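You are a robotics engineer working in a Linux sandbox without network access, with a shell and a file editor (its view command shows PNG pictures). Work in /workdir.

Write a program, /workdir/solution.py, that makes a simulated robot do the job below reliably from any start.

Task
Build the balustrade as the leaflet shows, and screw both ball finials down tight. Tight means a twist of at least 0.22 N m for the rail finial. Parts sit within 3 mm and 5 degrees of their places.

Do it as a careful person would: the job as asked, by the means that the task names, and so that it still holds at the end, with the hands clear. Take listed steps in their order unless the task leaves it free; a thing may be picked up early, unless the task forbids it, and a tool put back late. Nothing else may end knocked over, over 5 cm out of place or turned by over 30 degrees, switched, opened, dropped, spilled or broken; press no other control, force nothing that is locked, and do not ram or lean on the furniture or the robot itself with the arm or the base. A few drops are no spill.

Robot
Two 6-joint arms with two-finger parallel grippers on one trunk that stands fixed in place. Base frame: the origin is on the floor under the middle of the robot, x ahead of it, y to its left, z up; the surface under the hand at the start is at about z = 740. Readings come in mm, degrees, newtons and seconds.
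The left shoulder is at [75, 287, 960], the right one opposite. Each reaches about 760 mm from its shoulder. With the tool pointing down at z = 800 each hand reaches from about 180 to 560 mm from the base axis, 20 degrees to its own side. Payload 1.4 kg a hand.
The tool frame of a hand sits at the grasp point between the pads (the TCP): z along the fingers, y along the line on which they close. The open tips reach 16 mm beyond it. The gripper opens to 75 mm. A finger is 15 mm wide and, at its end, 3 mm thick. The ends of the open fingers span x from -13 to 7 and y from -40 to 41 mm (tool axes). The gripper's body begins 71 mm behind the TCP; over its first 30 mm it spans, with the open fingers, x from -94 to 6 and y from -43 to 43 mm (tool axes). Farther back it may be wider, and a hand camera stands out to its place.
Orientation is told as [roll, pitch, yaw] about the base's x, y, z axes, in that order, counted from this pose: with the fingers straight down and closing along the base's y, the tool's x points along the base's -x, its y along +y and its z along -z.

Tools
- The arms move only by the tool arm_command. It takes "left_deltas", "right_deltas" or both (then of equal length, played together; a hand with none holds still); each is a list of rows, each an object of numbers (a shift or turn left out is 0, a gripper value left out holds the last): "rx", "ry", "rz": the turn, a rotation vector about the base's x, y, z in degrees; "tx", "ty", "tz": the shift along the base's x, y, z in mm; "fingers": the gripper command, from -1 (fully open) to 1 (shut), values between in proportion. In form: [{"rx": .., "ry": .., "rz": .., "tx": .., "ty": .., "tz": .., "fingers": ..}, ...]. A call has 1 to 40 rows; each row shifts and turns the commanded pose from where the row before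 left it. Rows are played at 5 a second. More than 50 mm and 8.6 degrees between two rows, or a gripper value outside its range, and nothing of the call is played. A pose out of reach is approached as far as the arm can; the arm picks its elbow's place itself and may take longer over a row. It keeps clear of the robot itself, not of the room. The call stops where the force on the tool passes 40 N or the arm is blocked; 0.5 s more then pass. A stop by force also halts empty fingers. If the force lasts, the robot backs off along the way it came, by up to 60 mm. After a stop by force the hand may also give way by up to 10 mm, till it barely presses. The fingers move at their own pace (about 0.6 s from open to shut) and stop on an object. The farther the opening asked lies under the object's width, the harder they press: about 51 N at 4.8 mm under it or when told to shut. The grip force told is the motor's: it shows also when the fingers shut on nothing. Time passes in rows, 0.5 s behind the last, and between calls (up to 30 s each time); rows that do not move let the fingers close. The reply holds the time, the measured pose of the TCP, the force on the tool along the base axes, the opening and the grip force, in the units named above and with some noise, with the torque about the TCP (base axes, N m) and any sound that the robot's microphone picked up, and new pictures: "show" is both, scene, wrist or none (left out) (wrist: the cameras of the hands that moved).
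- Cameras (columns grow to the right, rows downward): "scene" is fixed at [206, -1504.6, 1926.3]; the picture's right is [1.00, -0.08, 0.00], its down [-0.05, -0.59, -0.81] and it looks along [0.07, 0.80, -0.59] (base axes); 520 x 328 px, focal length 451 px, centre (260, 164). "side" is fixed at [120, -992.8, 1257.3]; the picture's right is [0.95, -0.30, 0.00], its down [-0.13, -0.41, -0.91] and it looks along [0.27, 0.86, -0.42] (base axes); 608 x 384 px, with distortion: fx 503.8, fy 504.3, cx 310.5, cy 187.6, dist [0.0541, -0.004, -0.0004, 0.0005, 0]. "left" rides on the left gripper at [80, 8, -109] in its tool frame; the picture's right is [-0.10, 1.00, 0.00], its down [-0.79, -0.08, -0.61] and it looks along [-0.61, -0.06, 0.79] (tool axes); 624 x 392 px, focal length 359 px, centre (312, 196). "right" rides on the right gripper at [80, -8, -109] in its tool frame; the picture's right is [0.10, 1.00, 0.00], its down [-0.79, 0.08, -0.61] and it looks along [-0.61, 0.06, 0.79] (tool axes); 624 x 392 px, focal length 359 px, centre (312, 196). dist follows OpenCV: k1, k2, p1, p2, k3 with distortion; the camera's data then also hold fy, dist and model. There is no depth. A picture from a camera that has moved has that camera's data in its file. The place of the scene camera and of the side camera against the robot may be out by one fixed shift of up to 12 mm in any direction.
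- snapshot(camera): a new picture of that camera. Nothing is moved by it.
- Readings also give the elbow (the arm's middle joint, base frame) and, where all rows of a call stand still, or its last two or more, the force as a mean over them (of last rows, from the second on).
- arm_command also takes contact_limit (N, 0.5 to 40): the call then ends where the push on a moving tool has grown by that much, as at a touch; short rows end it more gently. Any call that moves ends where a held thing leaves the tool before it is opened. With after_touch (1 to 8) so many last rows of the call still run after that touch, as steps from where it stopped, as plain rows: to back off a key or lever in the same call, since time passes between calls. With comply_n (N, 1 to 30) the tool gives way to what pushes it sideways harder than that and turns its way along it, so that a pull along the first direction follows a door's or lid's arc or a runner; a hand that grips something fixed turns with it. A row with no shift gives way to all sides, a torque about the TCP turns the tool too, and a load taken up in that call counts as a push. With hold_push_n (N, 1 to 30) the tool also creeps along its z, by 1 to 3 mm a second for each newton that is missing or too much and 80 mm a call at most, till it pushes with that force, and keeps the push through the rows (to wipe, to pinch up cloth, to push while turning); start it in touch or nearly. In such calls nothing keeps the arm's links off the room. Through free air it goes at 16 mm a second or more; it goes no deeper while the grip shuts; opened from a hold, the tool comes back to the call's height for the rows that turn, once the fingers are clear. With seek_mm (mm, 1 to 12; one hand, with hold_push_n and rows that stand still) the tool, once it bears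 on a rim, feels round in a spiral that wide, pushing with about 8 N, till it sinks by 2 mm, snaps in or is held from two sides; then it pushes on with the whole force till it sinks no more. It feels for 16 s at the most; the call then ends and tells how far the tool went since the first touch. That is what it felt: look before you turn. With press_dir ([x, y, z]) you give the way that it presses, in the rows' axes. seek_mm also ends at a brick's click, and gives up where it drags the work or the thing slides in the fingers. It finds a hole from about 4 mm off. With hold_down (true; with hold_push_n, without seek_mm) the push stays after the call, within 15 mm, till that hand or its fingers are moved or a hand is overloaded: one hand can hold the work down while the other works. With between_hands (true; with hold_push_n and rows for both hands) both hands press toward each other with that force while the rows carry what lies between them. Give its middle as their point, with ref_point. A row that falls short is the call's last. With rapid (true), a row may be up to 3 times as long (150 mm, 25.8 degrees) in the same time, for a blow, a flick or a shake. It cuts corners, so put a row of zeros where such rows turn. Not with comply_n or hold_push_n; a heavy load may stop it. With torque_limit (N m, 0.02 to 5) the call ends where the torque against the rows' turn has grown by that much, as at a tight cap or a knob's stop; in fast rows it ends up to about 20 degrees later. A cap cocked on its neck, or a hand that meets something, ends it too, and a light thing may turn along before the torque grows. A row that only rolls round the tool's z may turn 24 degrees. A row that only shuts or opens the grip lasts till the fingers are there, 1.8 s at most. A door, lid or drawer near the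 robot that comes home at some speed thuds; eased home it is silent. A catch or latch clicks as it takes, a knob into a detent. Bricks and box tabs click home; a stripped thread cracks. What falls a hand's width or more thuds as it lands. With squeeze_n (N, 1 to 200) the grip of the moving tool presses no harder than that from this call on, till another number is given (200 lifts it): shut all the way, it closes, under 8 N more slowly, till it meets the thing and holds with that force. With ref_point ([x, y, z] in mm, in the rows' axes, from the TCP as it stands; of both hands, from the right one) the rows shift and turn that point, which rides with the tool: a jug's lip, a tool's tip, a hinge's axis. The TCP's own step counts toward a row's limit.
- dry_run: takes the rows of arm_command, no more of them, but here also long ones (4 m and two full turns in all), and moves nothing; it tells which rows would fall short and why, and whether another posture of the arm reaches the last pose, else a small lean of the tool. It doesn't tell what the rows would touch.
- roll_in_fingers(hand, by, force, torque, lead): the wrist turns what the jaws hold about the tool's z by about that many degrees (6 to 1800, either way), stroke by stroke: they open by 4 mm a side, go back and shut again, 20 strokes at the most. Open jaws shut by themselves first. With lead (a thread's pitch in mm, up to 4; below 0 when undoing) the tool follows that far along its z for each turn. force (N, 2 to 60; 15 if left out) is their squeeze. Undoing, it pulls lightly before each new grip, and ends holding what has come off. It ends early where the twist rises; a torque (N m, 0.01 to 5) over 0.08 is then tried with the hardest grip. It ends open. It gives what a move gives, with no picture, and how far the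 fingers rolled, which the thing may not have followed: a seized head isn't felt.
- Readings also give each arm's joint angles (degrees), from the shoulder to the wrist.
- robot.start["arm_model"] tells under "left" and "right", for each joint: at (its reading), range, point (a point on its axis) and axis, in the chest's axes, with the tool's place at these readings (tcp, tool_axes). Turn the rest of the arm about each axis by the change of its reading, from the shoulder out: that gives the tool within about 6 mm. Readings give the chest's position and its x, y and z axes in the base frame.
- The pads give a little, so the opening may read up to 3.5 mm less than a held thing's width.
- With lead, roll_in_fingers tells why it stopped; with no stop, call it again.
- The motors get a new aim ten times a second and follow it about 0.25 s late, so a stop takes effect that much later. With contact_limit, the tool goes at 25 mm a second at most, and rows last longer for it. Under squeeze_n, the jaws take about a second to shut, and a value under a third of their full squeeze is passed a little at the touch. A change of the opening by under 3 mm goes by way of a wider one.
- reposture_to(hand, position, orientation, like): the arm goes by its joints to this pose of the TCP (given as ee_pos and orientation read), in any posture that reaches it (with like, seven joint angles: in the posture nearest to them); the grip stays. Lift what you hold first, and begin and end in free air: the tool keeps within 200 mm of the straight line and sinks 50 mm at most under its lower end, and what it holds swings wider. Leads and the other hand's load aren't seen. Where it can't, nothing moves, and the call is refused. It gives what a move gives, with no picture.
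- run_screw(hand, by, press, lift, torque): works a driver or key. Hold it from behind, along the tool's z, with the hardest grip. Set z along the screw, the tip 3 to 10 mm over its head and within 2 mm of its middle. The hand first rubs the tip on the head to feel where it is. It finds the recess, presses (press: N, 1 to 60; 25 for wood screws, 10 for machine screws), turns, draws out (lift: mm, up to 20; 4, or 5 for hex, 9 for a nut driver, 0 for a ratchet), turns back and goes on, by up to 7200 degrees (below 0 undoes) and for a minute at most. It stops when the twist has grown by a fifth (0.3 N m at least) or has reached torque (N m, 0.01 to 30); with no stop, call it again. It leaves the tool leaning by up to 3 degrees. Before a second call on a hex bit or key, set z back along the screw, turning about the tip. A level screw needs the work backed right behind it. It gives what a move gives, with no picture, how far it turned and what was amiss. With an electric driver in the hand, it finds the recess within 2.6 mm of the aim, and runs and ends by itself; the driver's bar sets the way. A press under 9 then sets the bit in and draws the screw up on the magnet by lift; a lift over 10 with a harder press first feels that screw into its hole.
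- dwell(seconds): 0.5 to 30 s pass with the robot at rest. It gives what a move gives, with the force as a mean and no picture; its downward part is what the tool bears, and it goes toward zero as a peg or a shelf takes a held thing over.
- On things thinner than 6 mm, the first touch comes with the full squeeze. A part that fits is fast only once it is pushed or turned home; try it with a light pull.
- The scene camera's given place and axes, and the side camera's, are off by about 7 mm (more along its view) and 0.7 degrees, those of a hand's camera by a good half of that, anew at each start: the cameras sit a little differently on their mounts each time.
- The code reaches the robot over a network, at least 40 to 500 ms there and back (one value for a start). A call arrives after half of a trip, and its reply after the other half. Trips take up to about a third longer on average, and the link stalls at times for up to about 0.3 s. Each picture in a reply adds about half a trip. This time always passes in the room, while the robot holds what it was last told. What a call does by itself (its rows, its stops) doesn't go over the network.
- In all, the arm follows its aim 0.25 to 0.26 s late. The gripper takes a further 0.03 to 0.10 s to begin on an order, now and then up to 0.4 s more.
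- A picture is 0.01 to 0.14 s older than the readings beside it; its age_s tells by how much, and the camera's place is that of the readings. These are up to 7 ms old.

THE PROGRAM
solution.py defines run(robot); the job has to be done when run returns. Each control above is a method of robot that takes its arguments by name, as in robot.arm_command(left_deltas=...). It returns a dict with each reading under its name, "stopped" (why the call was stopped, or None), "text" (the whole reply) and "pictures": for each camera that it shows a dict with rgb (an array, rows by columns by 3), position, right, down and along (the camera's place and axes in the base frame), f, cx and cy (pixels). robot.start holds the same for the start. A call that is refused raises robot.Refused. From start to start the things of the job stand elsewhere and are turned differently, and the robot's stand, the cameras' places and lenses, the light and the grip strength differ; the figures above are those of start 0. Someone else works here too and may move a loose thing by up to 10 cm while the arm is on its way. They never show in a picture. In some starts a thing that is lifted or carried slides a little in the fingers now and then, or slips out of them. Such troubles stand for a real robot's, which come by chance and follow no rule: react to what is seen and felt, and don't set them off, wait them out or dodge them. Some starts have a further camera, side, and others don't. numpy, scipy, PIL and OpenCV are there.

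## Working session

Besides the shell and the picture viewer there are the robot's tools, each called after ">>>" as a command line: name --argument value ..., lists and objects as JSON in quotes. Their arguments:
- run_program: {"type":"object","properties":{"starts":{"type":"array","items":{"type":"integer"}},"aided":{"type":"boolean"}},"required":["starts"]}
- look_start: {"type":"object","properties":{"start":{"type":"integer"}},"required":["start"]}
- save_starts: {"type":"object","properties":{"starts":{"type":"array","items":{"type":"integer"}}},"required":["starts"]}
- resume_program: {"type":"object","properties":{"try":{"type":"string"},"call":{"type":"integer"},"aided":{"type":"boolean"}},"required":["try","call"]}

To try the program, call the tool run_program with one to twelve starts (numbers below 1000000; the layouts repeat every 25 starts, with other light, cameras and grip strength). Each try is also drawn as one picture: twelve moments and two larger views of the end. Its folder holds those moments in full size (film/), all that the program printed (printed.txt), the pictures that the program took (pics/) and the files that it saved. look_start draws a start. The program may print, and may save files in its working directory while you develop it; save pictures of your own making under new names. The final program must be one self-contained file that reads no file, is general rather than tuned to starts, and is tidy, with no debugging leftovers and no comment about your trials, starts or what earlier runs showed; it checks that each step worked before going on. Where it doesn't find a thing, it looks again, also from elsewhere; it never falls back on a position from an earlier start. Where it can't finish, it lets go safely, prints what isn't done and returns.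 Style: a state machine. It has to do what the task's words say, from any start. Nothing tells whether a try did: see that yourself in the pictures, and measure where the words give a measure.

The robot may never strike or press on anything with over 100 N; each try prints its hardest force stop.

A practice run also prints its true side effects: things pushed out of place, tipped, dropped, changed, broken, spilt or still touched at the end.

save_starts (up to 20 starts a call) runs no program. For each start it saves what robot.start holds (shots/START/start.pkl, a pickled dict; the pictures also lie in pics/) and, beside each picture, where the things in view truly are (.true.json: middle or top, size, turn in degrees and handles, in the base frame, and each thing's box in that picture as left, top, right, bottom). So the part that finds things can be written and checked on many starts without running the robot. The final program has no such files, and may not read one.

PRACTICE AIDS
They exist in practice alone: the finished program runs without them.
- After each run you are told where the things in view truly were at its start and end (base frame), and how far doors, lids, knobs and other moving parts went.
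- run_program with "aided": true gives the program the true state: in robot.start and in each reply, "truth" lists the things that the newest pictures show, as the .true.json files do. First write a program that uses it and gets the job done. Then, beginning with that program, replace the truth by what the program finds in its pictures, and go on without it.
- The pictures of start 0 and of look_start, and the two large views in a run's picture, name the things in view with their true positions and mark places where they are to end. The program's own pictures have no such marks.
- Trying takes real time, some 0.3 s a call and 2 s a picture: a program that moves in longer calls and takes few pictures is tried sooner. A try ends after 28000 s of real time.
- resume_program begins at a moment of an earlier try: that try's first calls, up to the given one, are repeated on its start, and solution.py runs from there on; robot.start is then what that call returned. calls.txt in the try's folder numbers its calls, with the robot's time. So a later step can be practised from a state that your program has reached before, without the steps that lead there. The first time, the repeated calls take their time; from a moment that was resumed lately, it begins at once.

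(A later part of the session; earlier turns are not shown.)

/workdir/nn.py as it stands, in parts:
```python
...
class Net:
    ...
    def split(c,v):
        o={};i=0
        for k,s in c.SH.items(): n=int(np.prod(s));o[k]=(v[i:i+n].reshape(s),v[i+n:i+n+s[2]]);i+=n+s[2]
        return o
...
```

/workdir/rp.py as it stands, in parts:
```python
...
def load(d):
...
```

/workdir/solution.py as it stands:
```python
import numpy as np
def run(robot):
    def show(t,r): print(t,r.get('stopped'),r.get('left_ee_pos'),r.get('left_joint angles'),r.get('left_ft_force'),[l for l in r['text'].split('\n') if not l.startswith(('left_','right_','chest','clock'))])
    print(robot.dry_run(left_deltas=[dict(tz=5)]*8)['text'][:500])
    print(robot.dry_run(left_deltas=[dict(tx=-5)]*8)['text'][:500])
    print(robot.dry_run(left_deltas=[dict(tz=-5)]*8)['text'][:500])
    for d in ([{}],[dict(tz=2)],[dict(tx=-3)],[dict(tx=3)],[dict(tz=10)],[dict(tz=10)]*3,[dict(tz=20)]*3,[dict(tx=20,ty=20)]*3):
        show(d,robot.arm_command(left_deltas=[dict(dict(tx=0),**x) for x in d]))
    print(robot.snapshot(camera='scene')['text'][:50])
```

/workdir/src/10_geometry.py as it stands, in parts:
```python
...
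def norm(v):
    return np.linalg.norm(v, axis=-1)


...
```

```bash
cd /workdir && cat > endm.py <<'E'
import glob,os,cv2,numpy as np,sys
for name,starts in (('a',range(471,477)),('b',range(477,483))):
    rows=[]
    for s in starts:
        fs=sorted(glob.glob(f'runs/030_start{s}/pics/*.png'),key=lambda f:int(os.path.basename(f).split('_')[0]))[-2:]
        ims=[cv2.resize(cv2.imread(f),(480,302),interpolation=cv2.INTER_AREA) for f in fs]
        for im in ims: cv2.putText(im,str(s),(4,18),0,.6,(0,255,255),2)
        rows.append(np.hstack(ims))
    cv2.imwrite(f'v/end_{name}.png',np.vstack([np.hstack(rows[i:i+2]) for i in range(0,6,2)]))
E
python3 endm.py; sed -n '/def tighten/,/def tow/p' src/78_hands* | head -70
```

```text
    def tighten(self, seat, finial):
        """Turns a finial down stroke by stroke until it stops. True once it has then stood up to a slow, firm twist."""
        lowest, gap = self.scene.base.point(seat.x, seat.z + finial.shape.holds[0]), finial.opening
        ball = lowest + max(finial.centre[2] - TABLE_Z - seat.z, 0) * UP
        arm, lean, azimuths = self.planner.orbit(lowest, gap)
        axes = tool_axes(azimuths, lean)
        places = -axes @ [-2, 0, 3]
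        self.come_over(arm, ball + places[0] + LIFT * UP, axes[0], gap=gap, squeeze_n=FULL_SQUEEZE)
        arm.settle(ball + places[0], axes[0], 20 * UP)
        idle = arm.follow(arm.build.solve(ball + places, axes)[1:], rest=2)[arm.name + "_moment"][2]
        turned, seated, tight = 0.0, False, False
        while not tight and turned < 1.6 * 360 * THREAD_LENGTH / THREAD_PITCH:
            arc = arm.build.solve(ball + places, axes)
            arm.follow(arc[np.abs(arc - arm.goal).max(1).argmin()::-1])
            if not width_fits("finial", arm.grip(SHUT)):
                raise Trouble("the fingers have not closed on the finial")
            if seated:
                twist = arm.follow(np.linspace(arc[0], arc[2], 8), rest=2)[arm.name + "_moment"][2] - idle
                seated, tight = False, twist > TIGHT_ENOUGH
            else:
                seated = self.resists(arm, arc[1:], idle)
            arm.relax(fingers=fingers_for(gap), rest=3)
            turned += azimuths[0] - azimuths[-1]
            ball[2] = max(lowest[2], ball[2] - THREAD_PITCH * (azimuths[0] - azimuths[-1]) / 360)
        arm.slide(arm.aimed_pose()[0] + LIFT * UP)
        self.scene.chart.drop(*finial.marks)
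        self.scene.marked(self.scene.on_line(seat, seat.z), None, [1.5, 1.5, 4], 0.5)
        self.scene.loosen_base(5)
        return tight

    @staticmethod
    def resists(arm, arc, idle):
        try:
            return arm.follow(arc, rest=2, torque_limit=TIGHT_ENOUGH)[arm.name + "_moment"][2] - idle > TIGHT_ENOUGH
        except Stopped:
            return True

    def tow(self, arm, start, axes, end, pull):
```

View /workdir/v/end_a.png

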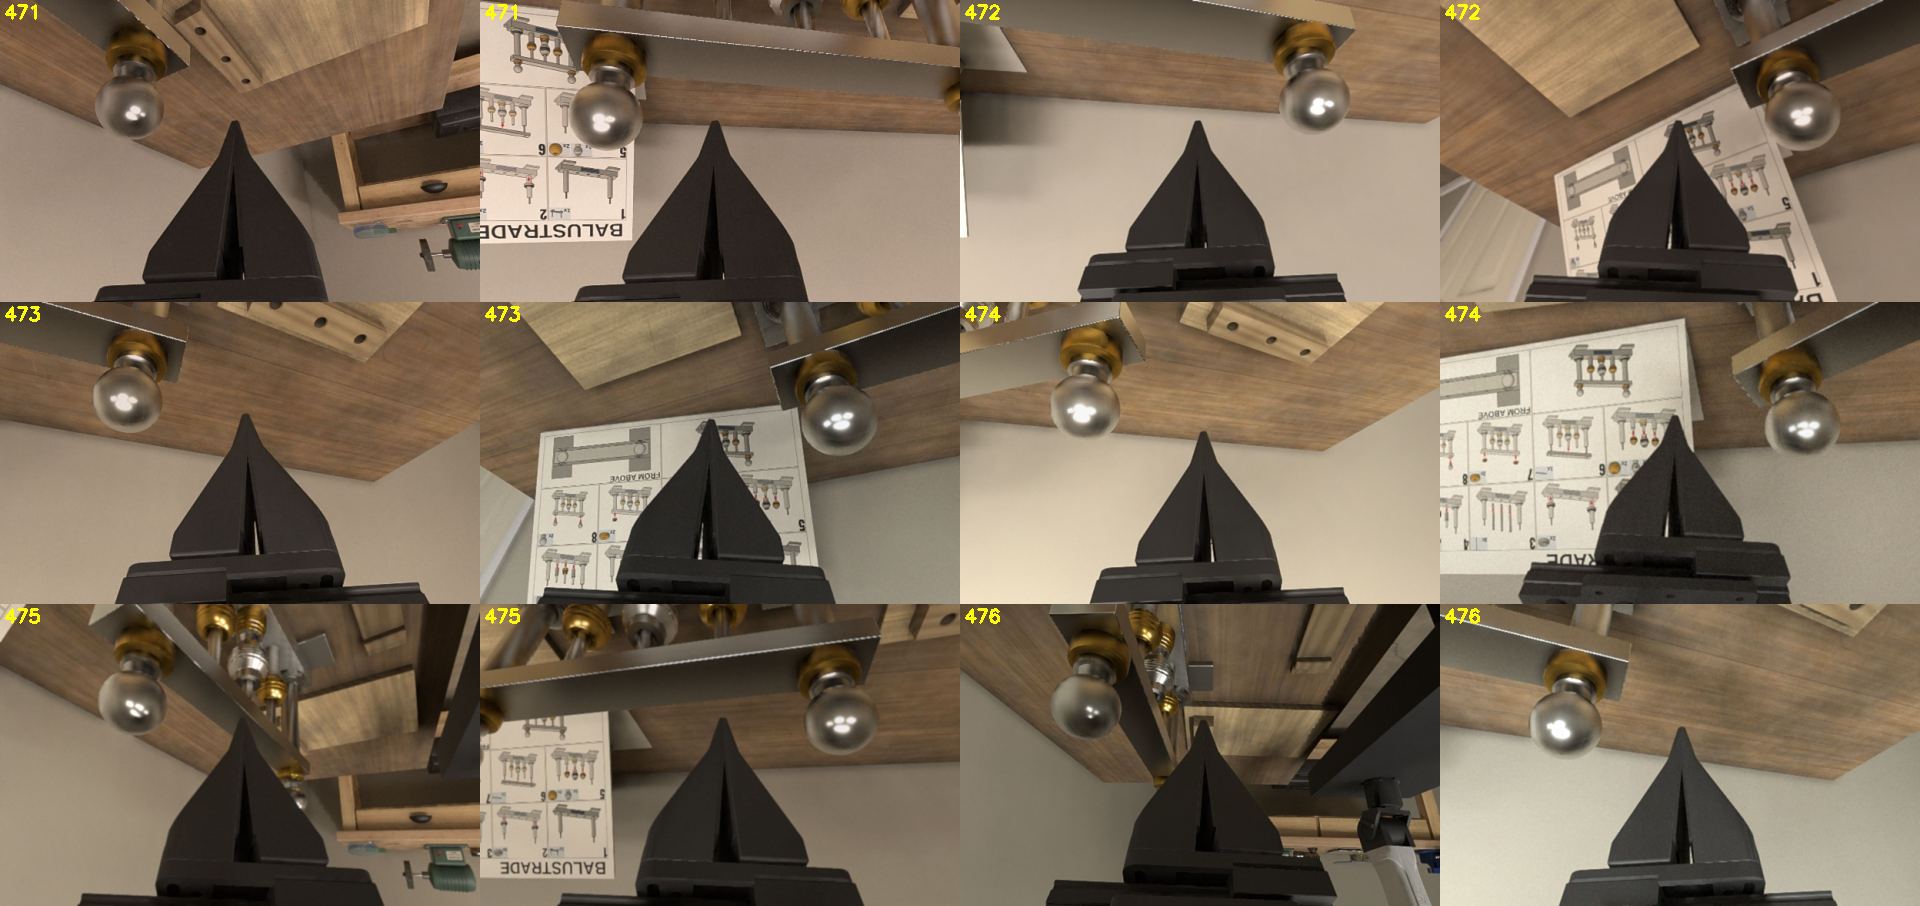

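View /workdir/v/end_b.png

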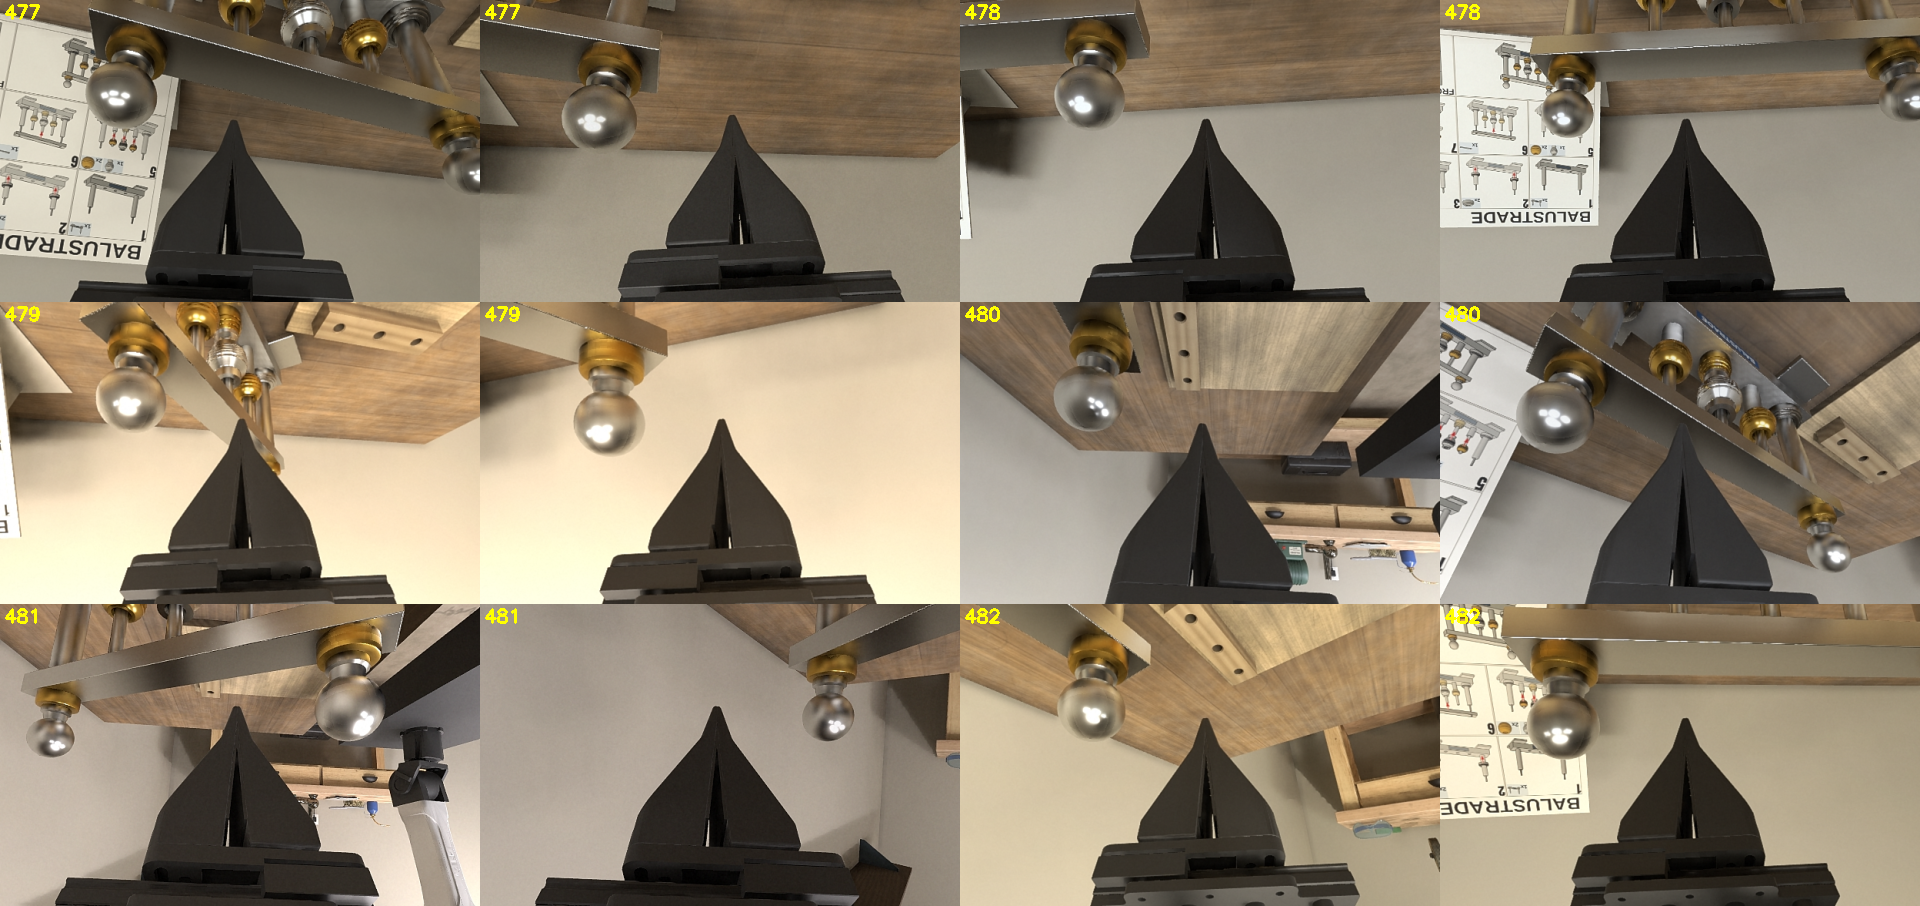

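```bash
cd /workdir && cat runs/030_start471/pics/837_left.json | head -c 600; echo; cat > urnm.py <<'E'
import glob,os,cv2,numpy as np,json
U={471:(511,109),472:(465,18),473:(460,0),474:(473,-88),475:(388,-49),476:(471,-35),477:(498,-46),478:(450,9),479:(527,141),480:(512,-144),481:(478,15),482:(498,61)}
tiles=[]
for s,(x,y) in U.items():
    fs=sorted(glob.glob(f'runs/030_start{s}/pics/*.png'),key=lambda f:int(os.path.basename(f).split('_')[0]))
    P=np.array([x,y,830.]);c=[]
    for k,f in enumerate(fs):
        if k<len(fs)*.55: continue
        j=json.load(open(f[:-3]+'json'));o=np.array(j['position']);R=np.array([j['right'],j['down'],j['along']])
        v=R@(P-o)
        if v[2]<50: continue
        u=v[:2]/v[2]*j['f']+[j['cx'],j['cy']]
        if not(60<u[0]<564 and 50<u[1]<250) or (250<u[0]<370 and u[1]>140): continue
        d=P-o;sl=np.degrees(np.arctan2(-d[2],np.hypot(*d[:2])))
        c.append((np.linalg.norm(d)/np.cos(np.radians(sl))**2,f,j,o,R))
    c.sort(key=lambda t:t[0]);row=[]
    for _,f,j,o,R in c[:2]:
        a=(P-o)/np.linalg.norm(P-o);r=np.cross(a,[0,0,1]);r/=np.linalg.norm(r);dn=np.cross(a,r)
        g=np.mgrid[-75:75:330j,-55:55:240j]
        Q=P+g[1][...,None]*r+g[0][...,None]*dn
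        v=(Q-o)@R.T;m=(v[...,:2]/v[...,2:]*j['f']+[j['cx'],j['cy']]).astype('f4')
        im=cv2.remap(cv2.imread(f),m[...,0],m[...,1],cv2.INTER_CUBIC);cv2.putText(im,f"{s} {os.path.basename(f)[:-4]}",(4,16),0,.5,(0,255,255),1);row.append(im)
    while len(row)<2: row.append(np.zeros((330,240,3),'u1'))
    tiles.append(np.hstack(row))
cv2.imwrite('v/urns.png',np.vstack([np.hstack(tiles[i:i+4]) for i in range(0,12,4)]))
E
python3 urnm.py
```

```text
{"position": [357.7, 8.5, 1049.8], "right": [-0.1141, 0.9926, 0.0421], "down": [0.2965, -0.0064, 0.955], "along": [0.9482, 0.1215, -0.2935], "f": 359.4, "cx": 312.0, "cy": 196.0, "age_s": 0.037}
```

View /workdir/v/urns.png

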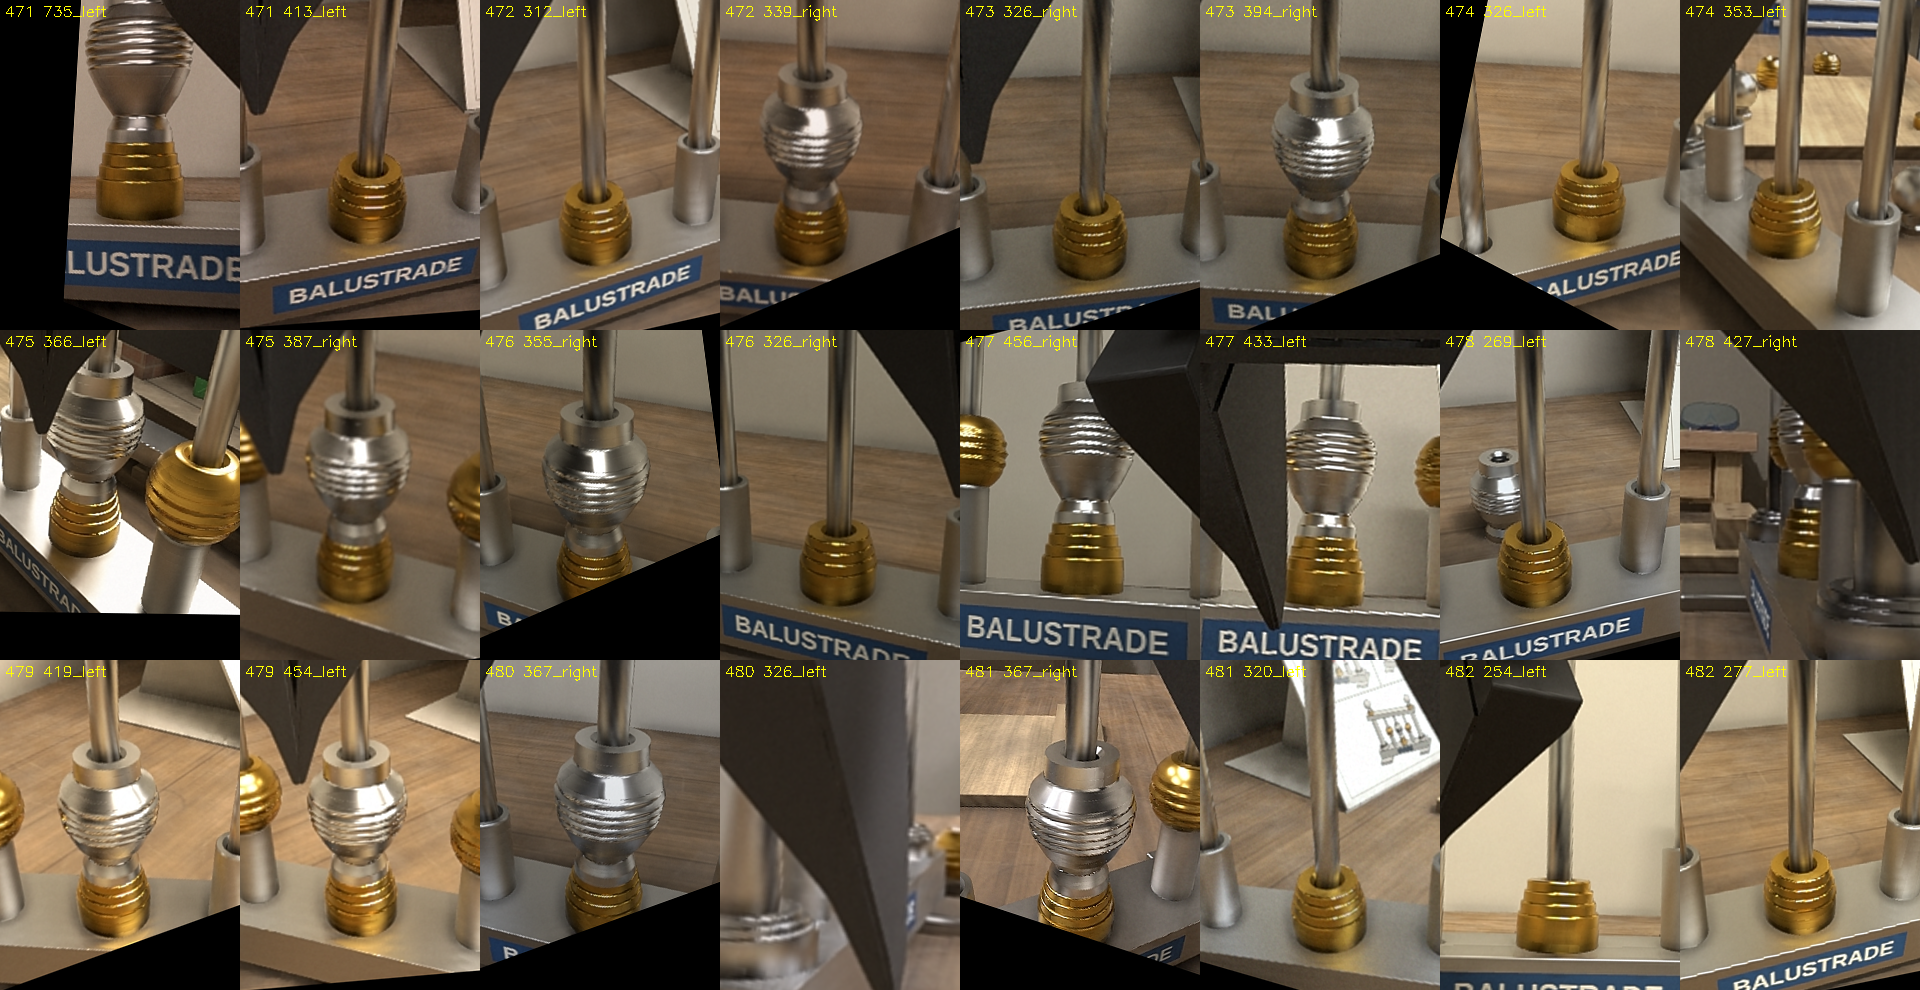

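```bash
cd /workdir && sed -e 's/^U={.*/U={474:(473,-88,830),478:(450,9,830),482:(498,61,830),473:(462,-125,800),475:(389,-49,870)}/' -e 's/for s,(x,y) in/for s,(x,y,z) in/' -e 's/\[x,y,830.\]/[x,y,z*1.]/' -e 's/len(fs)\*.55/len(fs)*(.3 if s==473 else .63)/' -e 's/c\[:2\]/c[:4]/' -e 's/len(row)<2/len(row)<4/' -e "s/^cv2.imwrite.*/tiles.append(0*tiles[0]);cv2.imwrite('v\/urns2.png',np.vstack([np.hstack(tiles[i:i+2]) for i in range(0,6,2)]))/" urnm.py > urnm2.py && python3 urnm2.py
cat > meas.py <<'E'
import numpy as np
# base x,y,turn ; then true end x,y of each listed part, copied from the run's reply
D={
471:((511,109,-92),"507 -16 514 234 511 109 509 49 512 169 509 48 510 109 512 169 509 49 512 169 511 109 510 110 514 234 507 -15 514 234"),
472:((465,18,-91),"462 -107 468 143 465 18 466 78 463 -42 466 78 464 18 463 -42 463 -42 466 79 465 18 465 17 468 143 461 -107 468 143"),
473:((459,0,-89),"456 125 459 0 458 60 460 -60 461 -60 460 0 459 60 461 -60 458 60 460 0 460 0 462 -124 457 125 462 -125 457 125"),
474:((472,-88,-60),"410 20 534 -197 442 -36 502 -140 472 -88 442 -36 472 -88 502 -140 442 -36 503 -140 473 -88 472 -88 534 -197 409 21 410 21"),
475:((389,-49,93),"395 -173 383 76 386 11 392 -108 385 11 388 -49 391 -109 385 11 392 -109 388 -49 388 -49 394 -173 383 76 395 -173 382 76"),
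476:((472,-35,-91),"474 91 469 -160 473 25 471 -35 471 -95 472 25 471 -35 471 -95 473 25 471 -95 471 -35 472 -34 468 -160 473 90 474 90"),
477:((498,-45,-97),"513 79 483 -170 505 14 491 -105 498 -45 505 14 498 -45 491 -105 504 14 491 -105 498 -46 497 -46 512 79 482 -169 513 79"),
478:((450,10,-90),"449 -115 450 135 450 70 450 10 450 -50 449 70 449 10 450 -50 450 -49 450 71 450 9 449 11 450 135 450 -115 449 135"),
479:((528,141,36),"426 67 628 214 528 141 576 176 479 105 576 176 527 141 479 105 576 176 478 105 527 141 527 140 629 215 427 68 427 67"),
480:((512,-145,-94),"503 -269 521 -20 512 -145 516 -85 508 -204 516 -84 512 -145 508 -204 516 -85 507 -205 512 -144 512 -144 503 -268 521 -21 503 -269"),
481:((478,15,27),"367 -42 589 72 531 42 478 15 425 -12 425 -12 478 15 532 43 424 -12 531 42 478 15 478 15 588 72 366 -42 589 72"),
482:((498,61,-90),"498 186 498 -64 498 1 498 61 498 121 498 121 498 61 498 1 498 121 498 1 498 61 498 60 498 -65 498 186 498 -64")}
for s,((x,y,t),p) in D.items():
    p=np.array(p.split(),float).reshape(-1,2);u=np.array([np.cos(np.radians(t)),np.sin(np.radians(t))])
    seats=np.array([x,y])+np.array([-125,-60,0,60,125])[:,None]*u
    print(s,len(p),'worst mm',np.linalg.norm(p[:,None]-seats,axis=2).min(1).max().round(1))
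E
python3 meas.py; grep -n "TIGHT_ENOUGH *=" solution.py; grep -nE "open\(|np\.load|imwrite|pickle|truth|start [0-9]" solution.py | cut -c1-140; cmp solution.py runs/030_start482/solution.py && echo same
```

```text
471 15 worst mm 1.4
472 15 worst mm 1.8
473 15 worst mm 1.3
474 15 worst mm 1.0
475 15 worst mm 1.8
476 15 worst mm 1.8
477 15 worst mm 1.4
478 15 worst mm 1.4
479 15 worst mm 1.6
480 15 worst mm 1.7
481 15 worst mm 1.4
482 15 worst mm 1.0
2080:TIGHT_ENOUGH = 0.32     # N m over the arm's own friction
same
```

View /workdir/v/urns2.png

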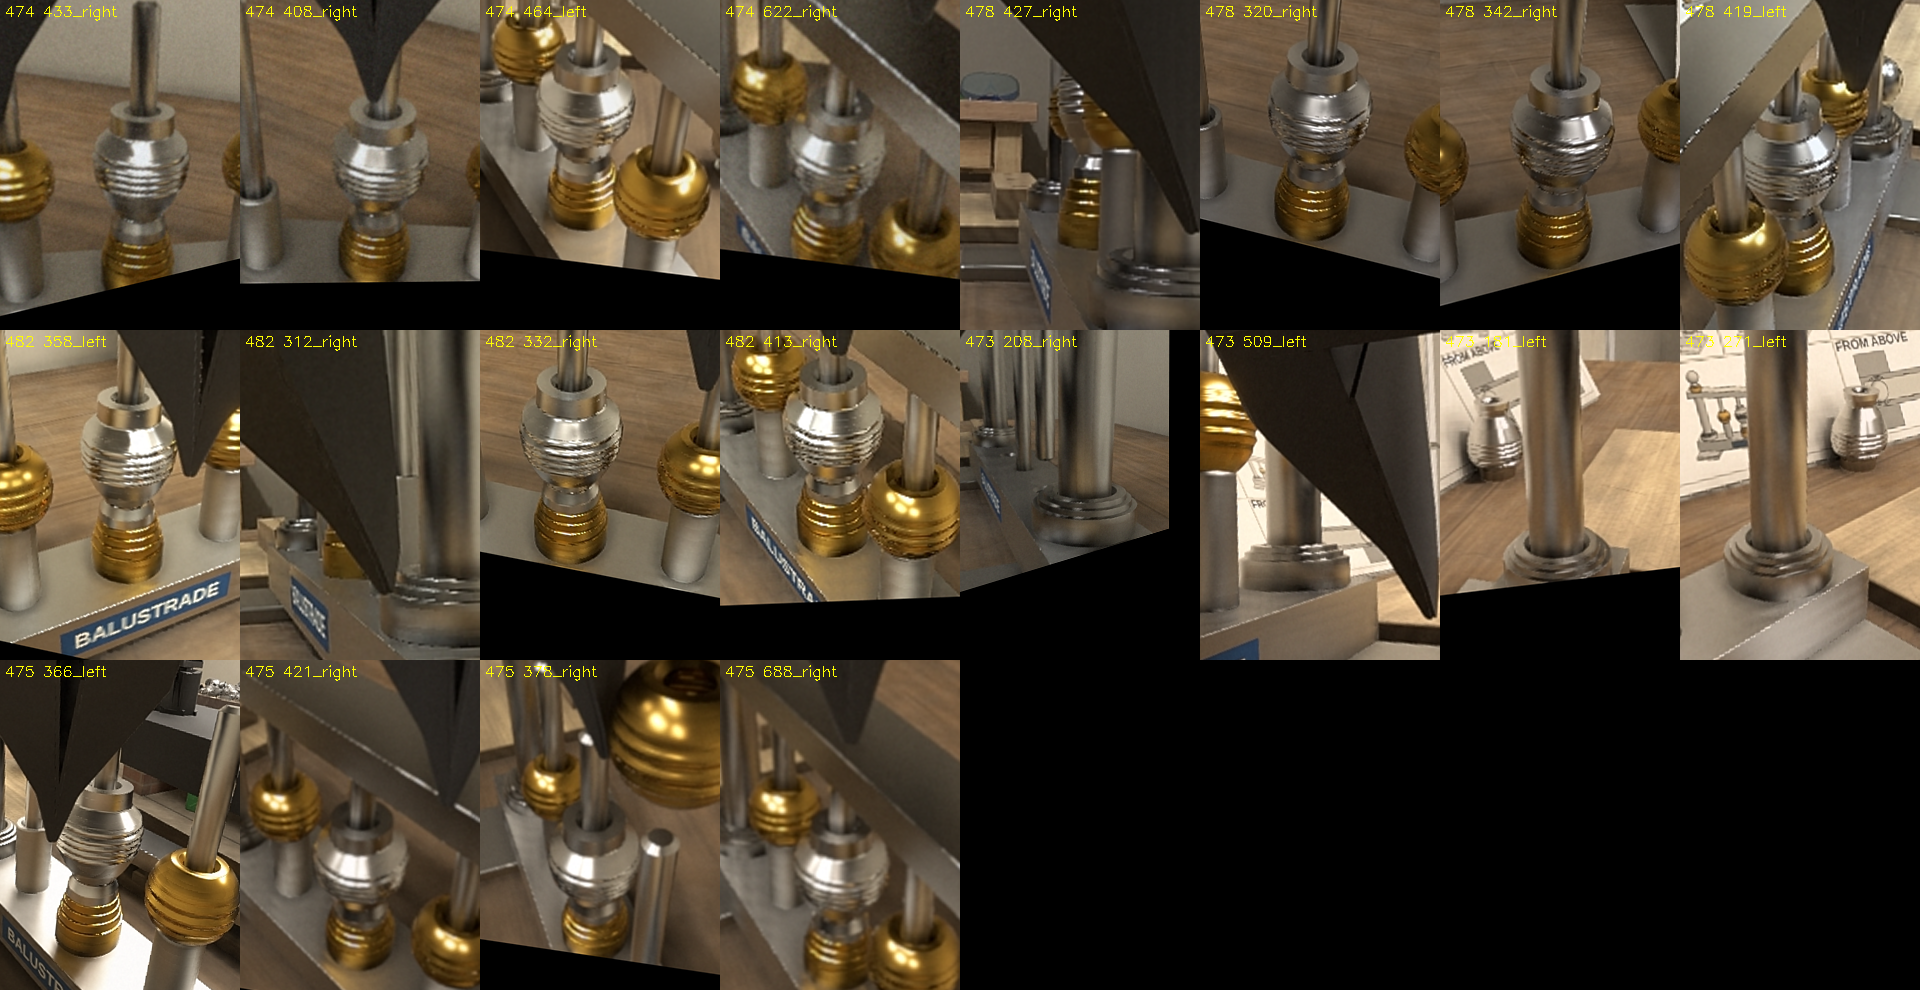

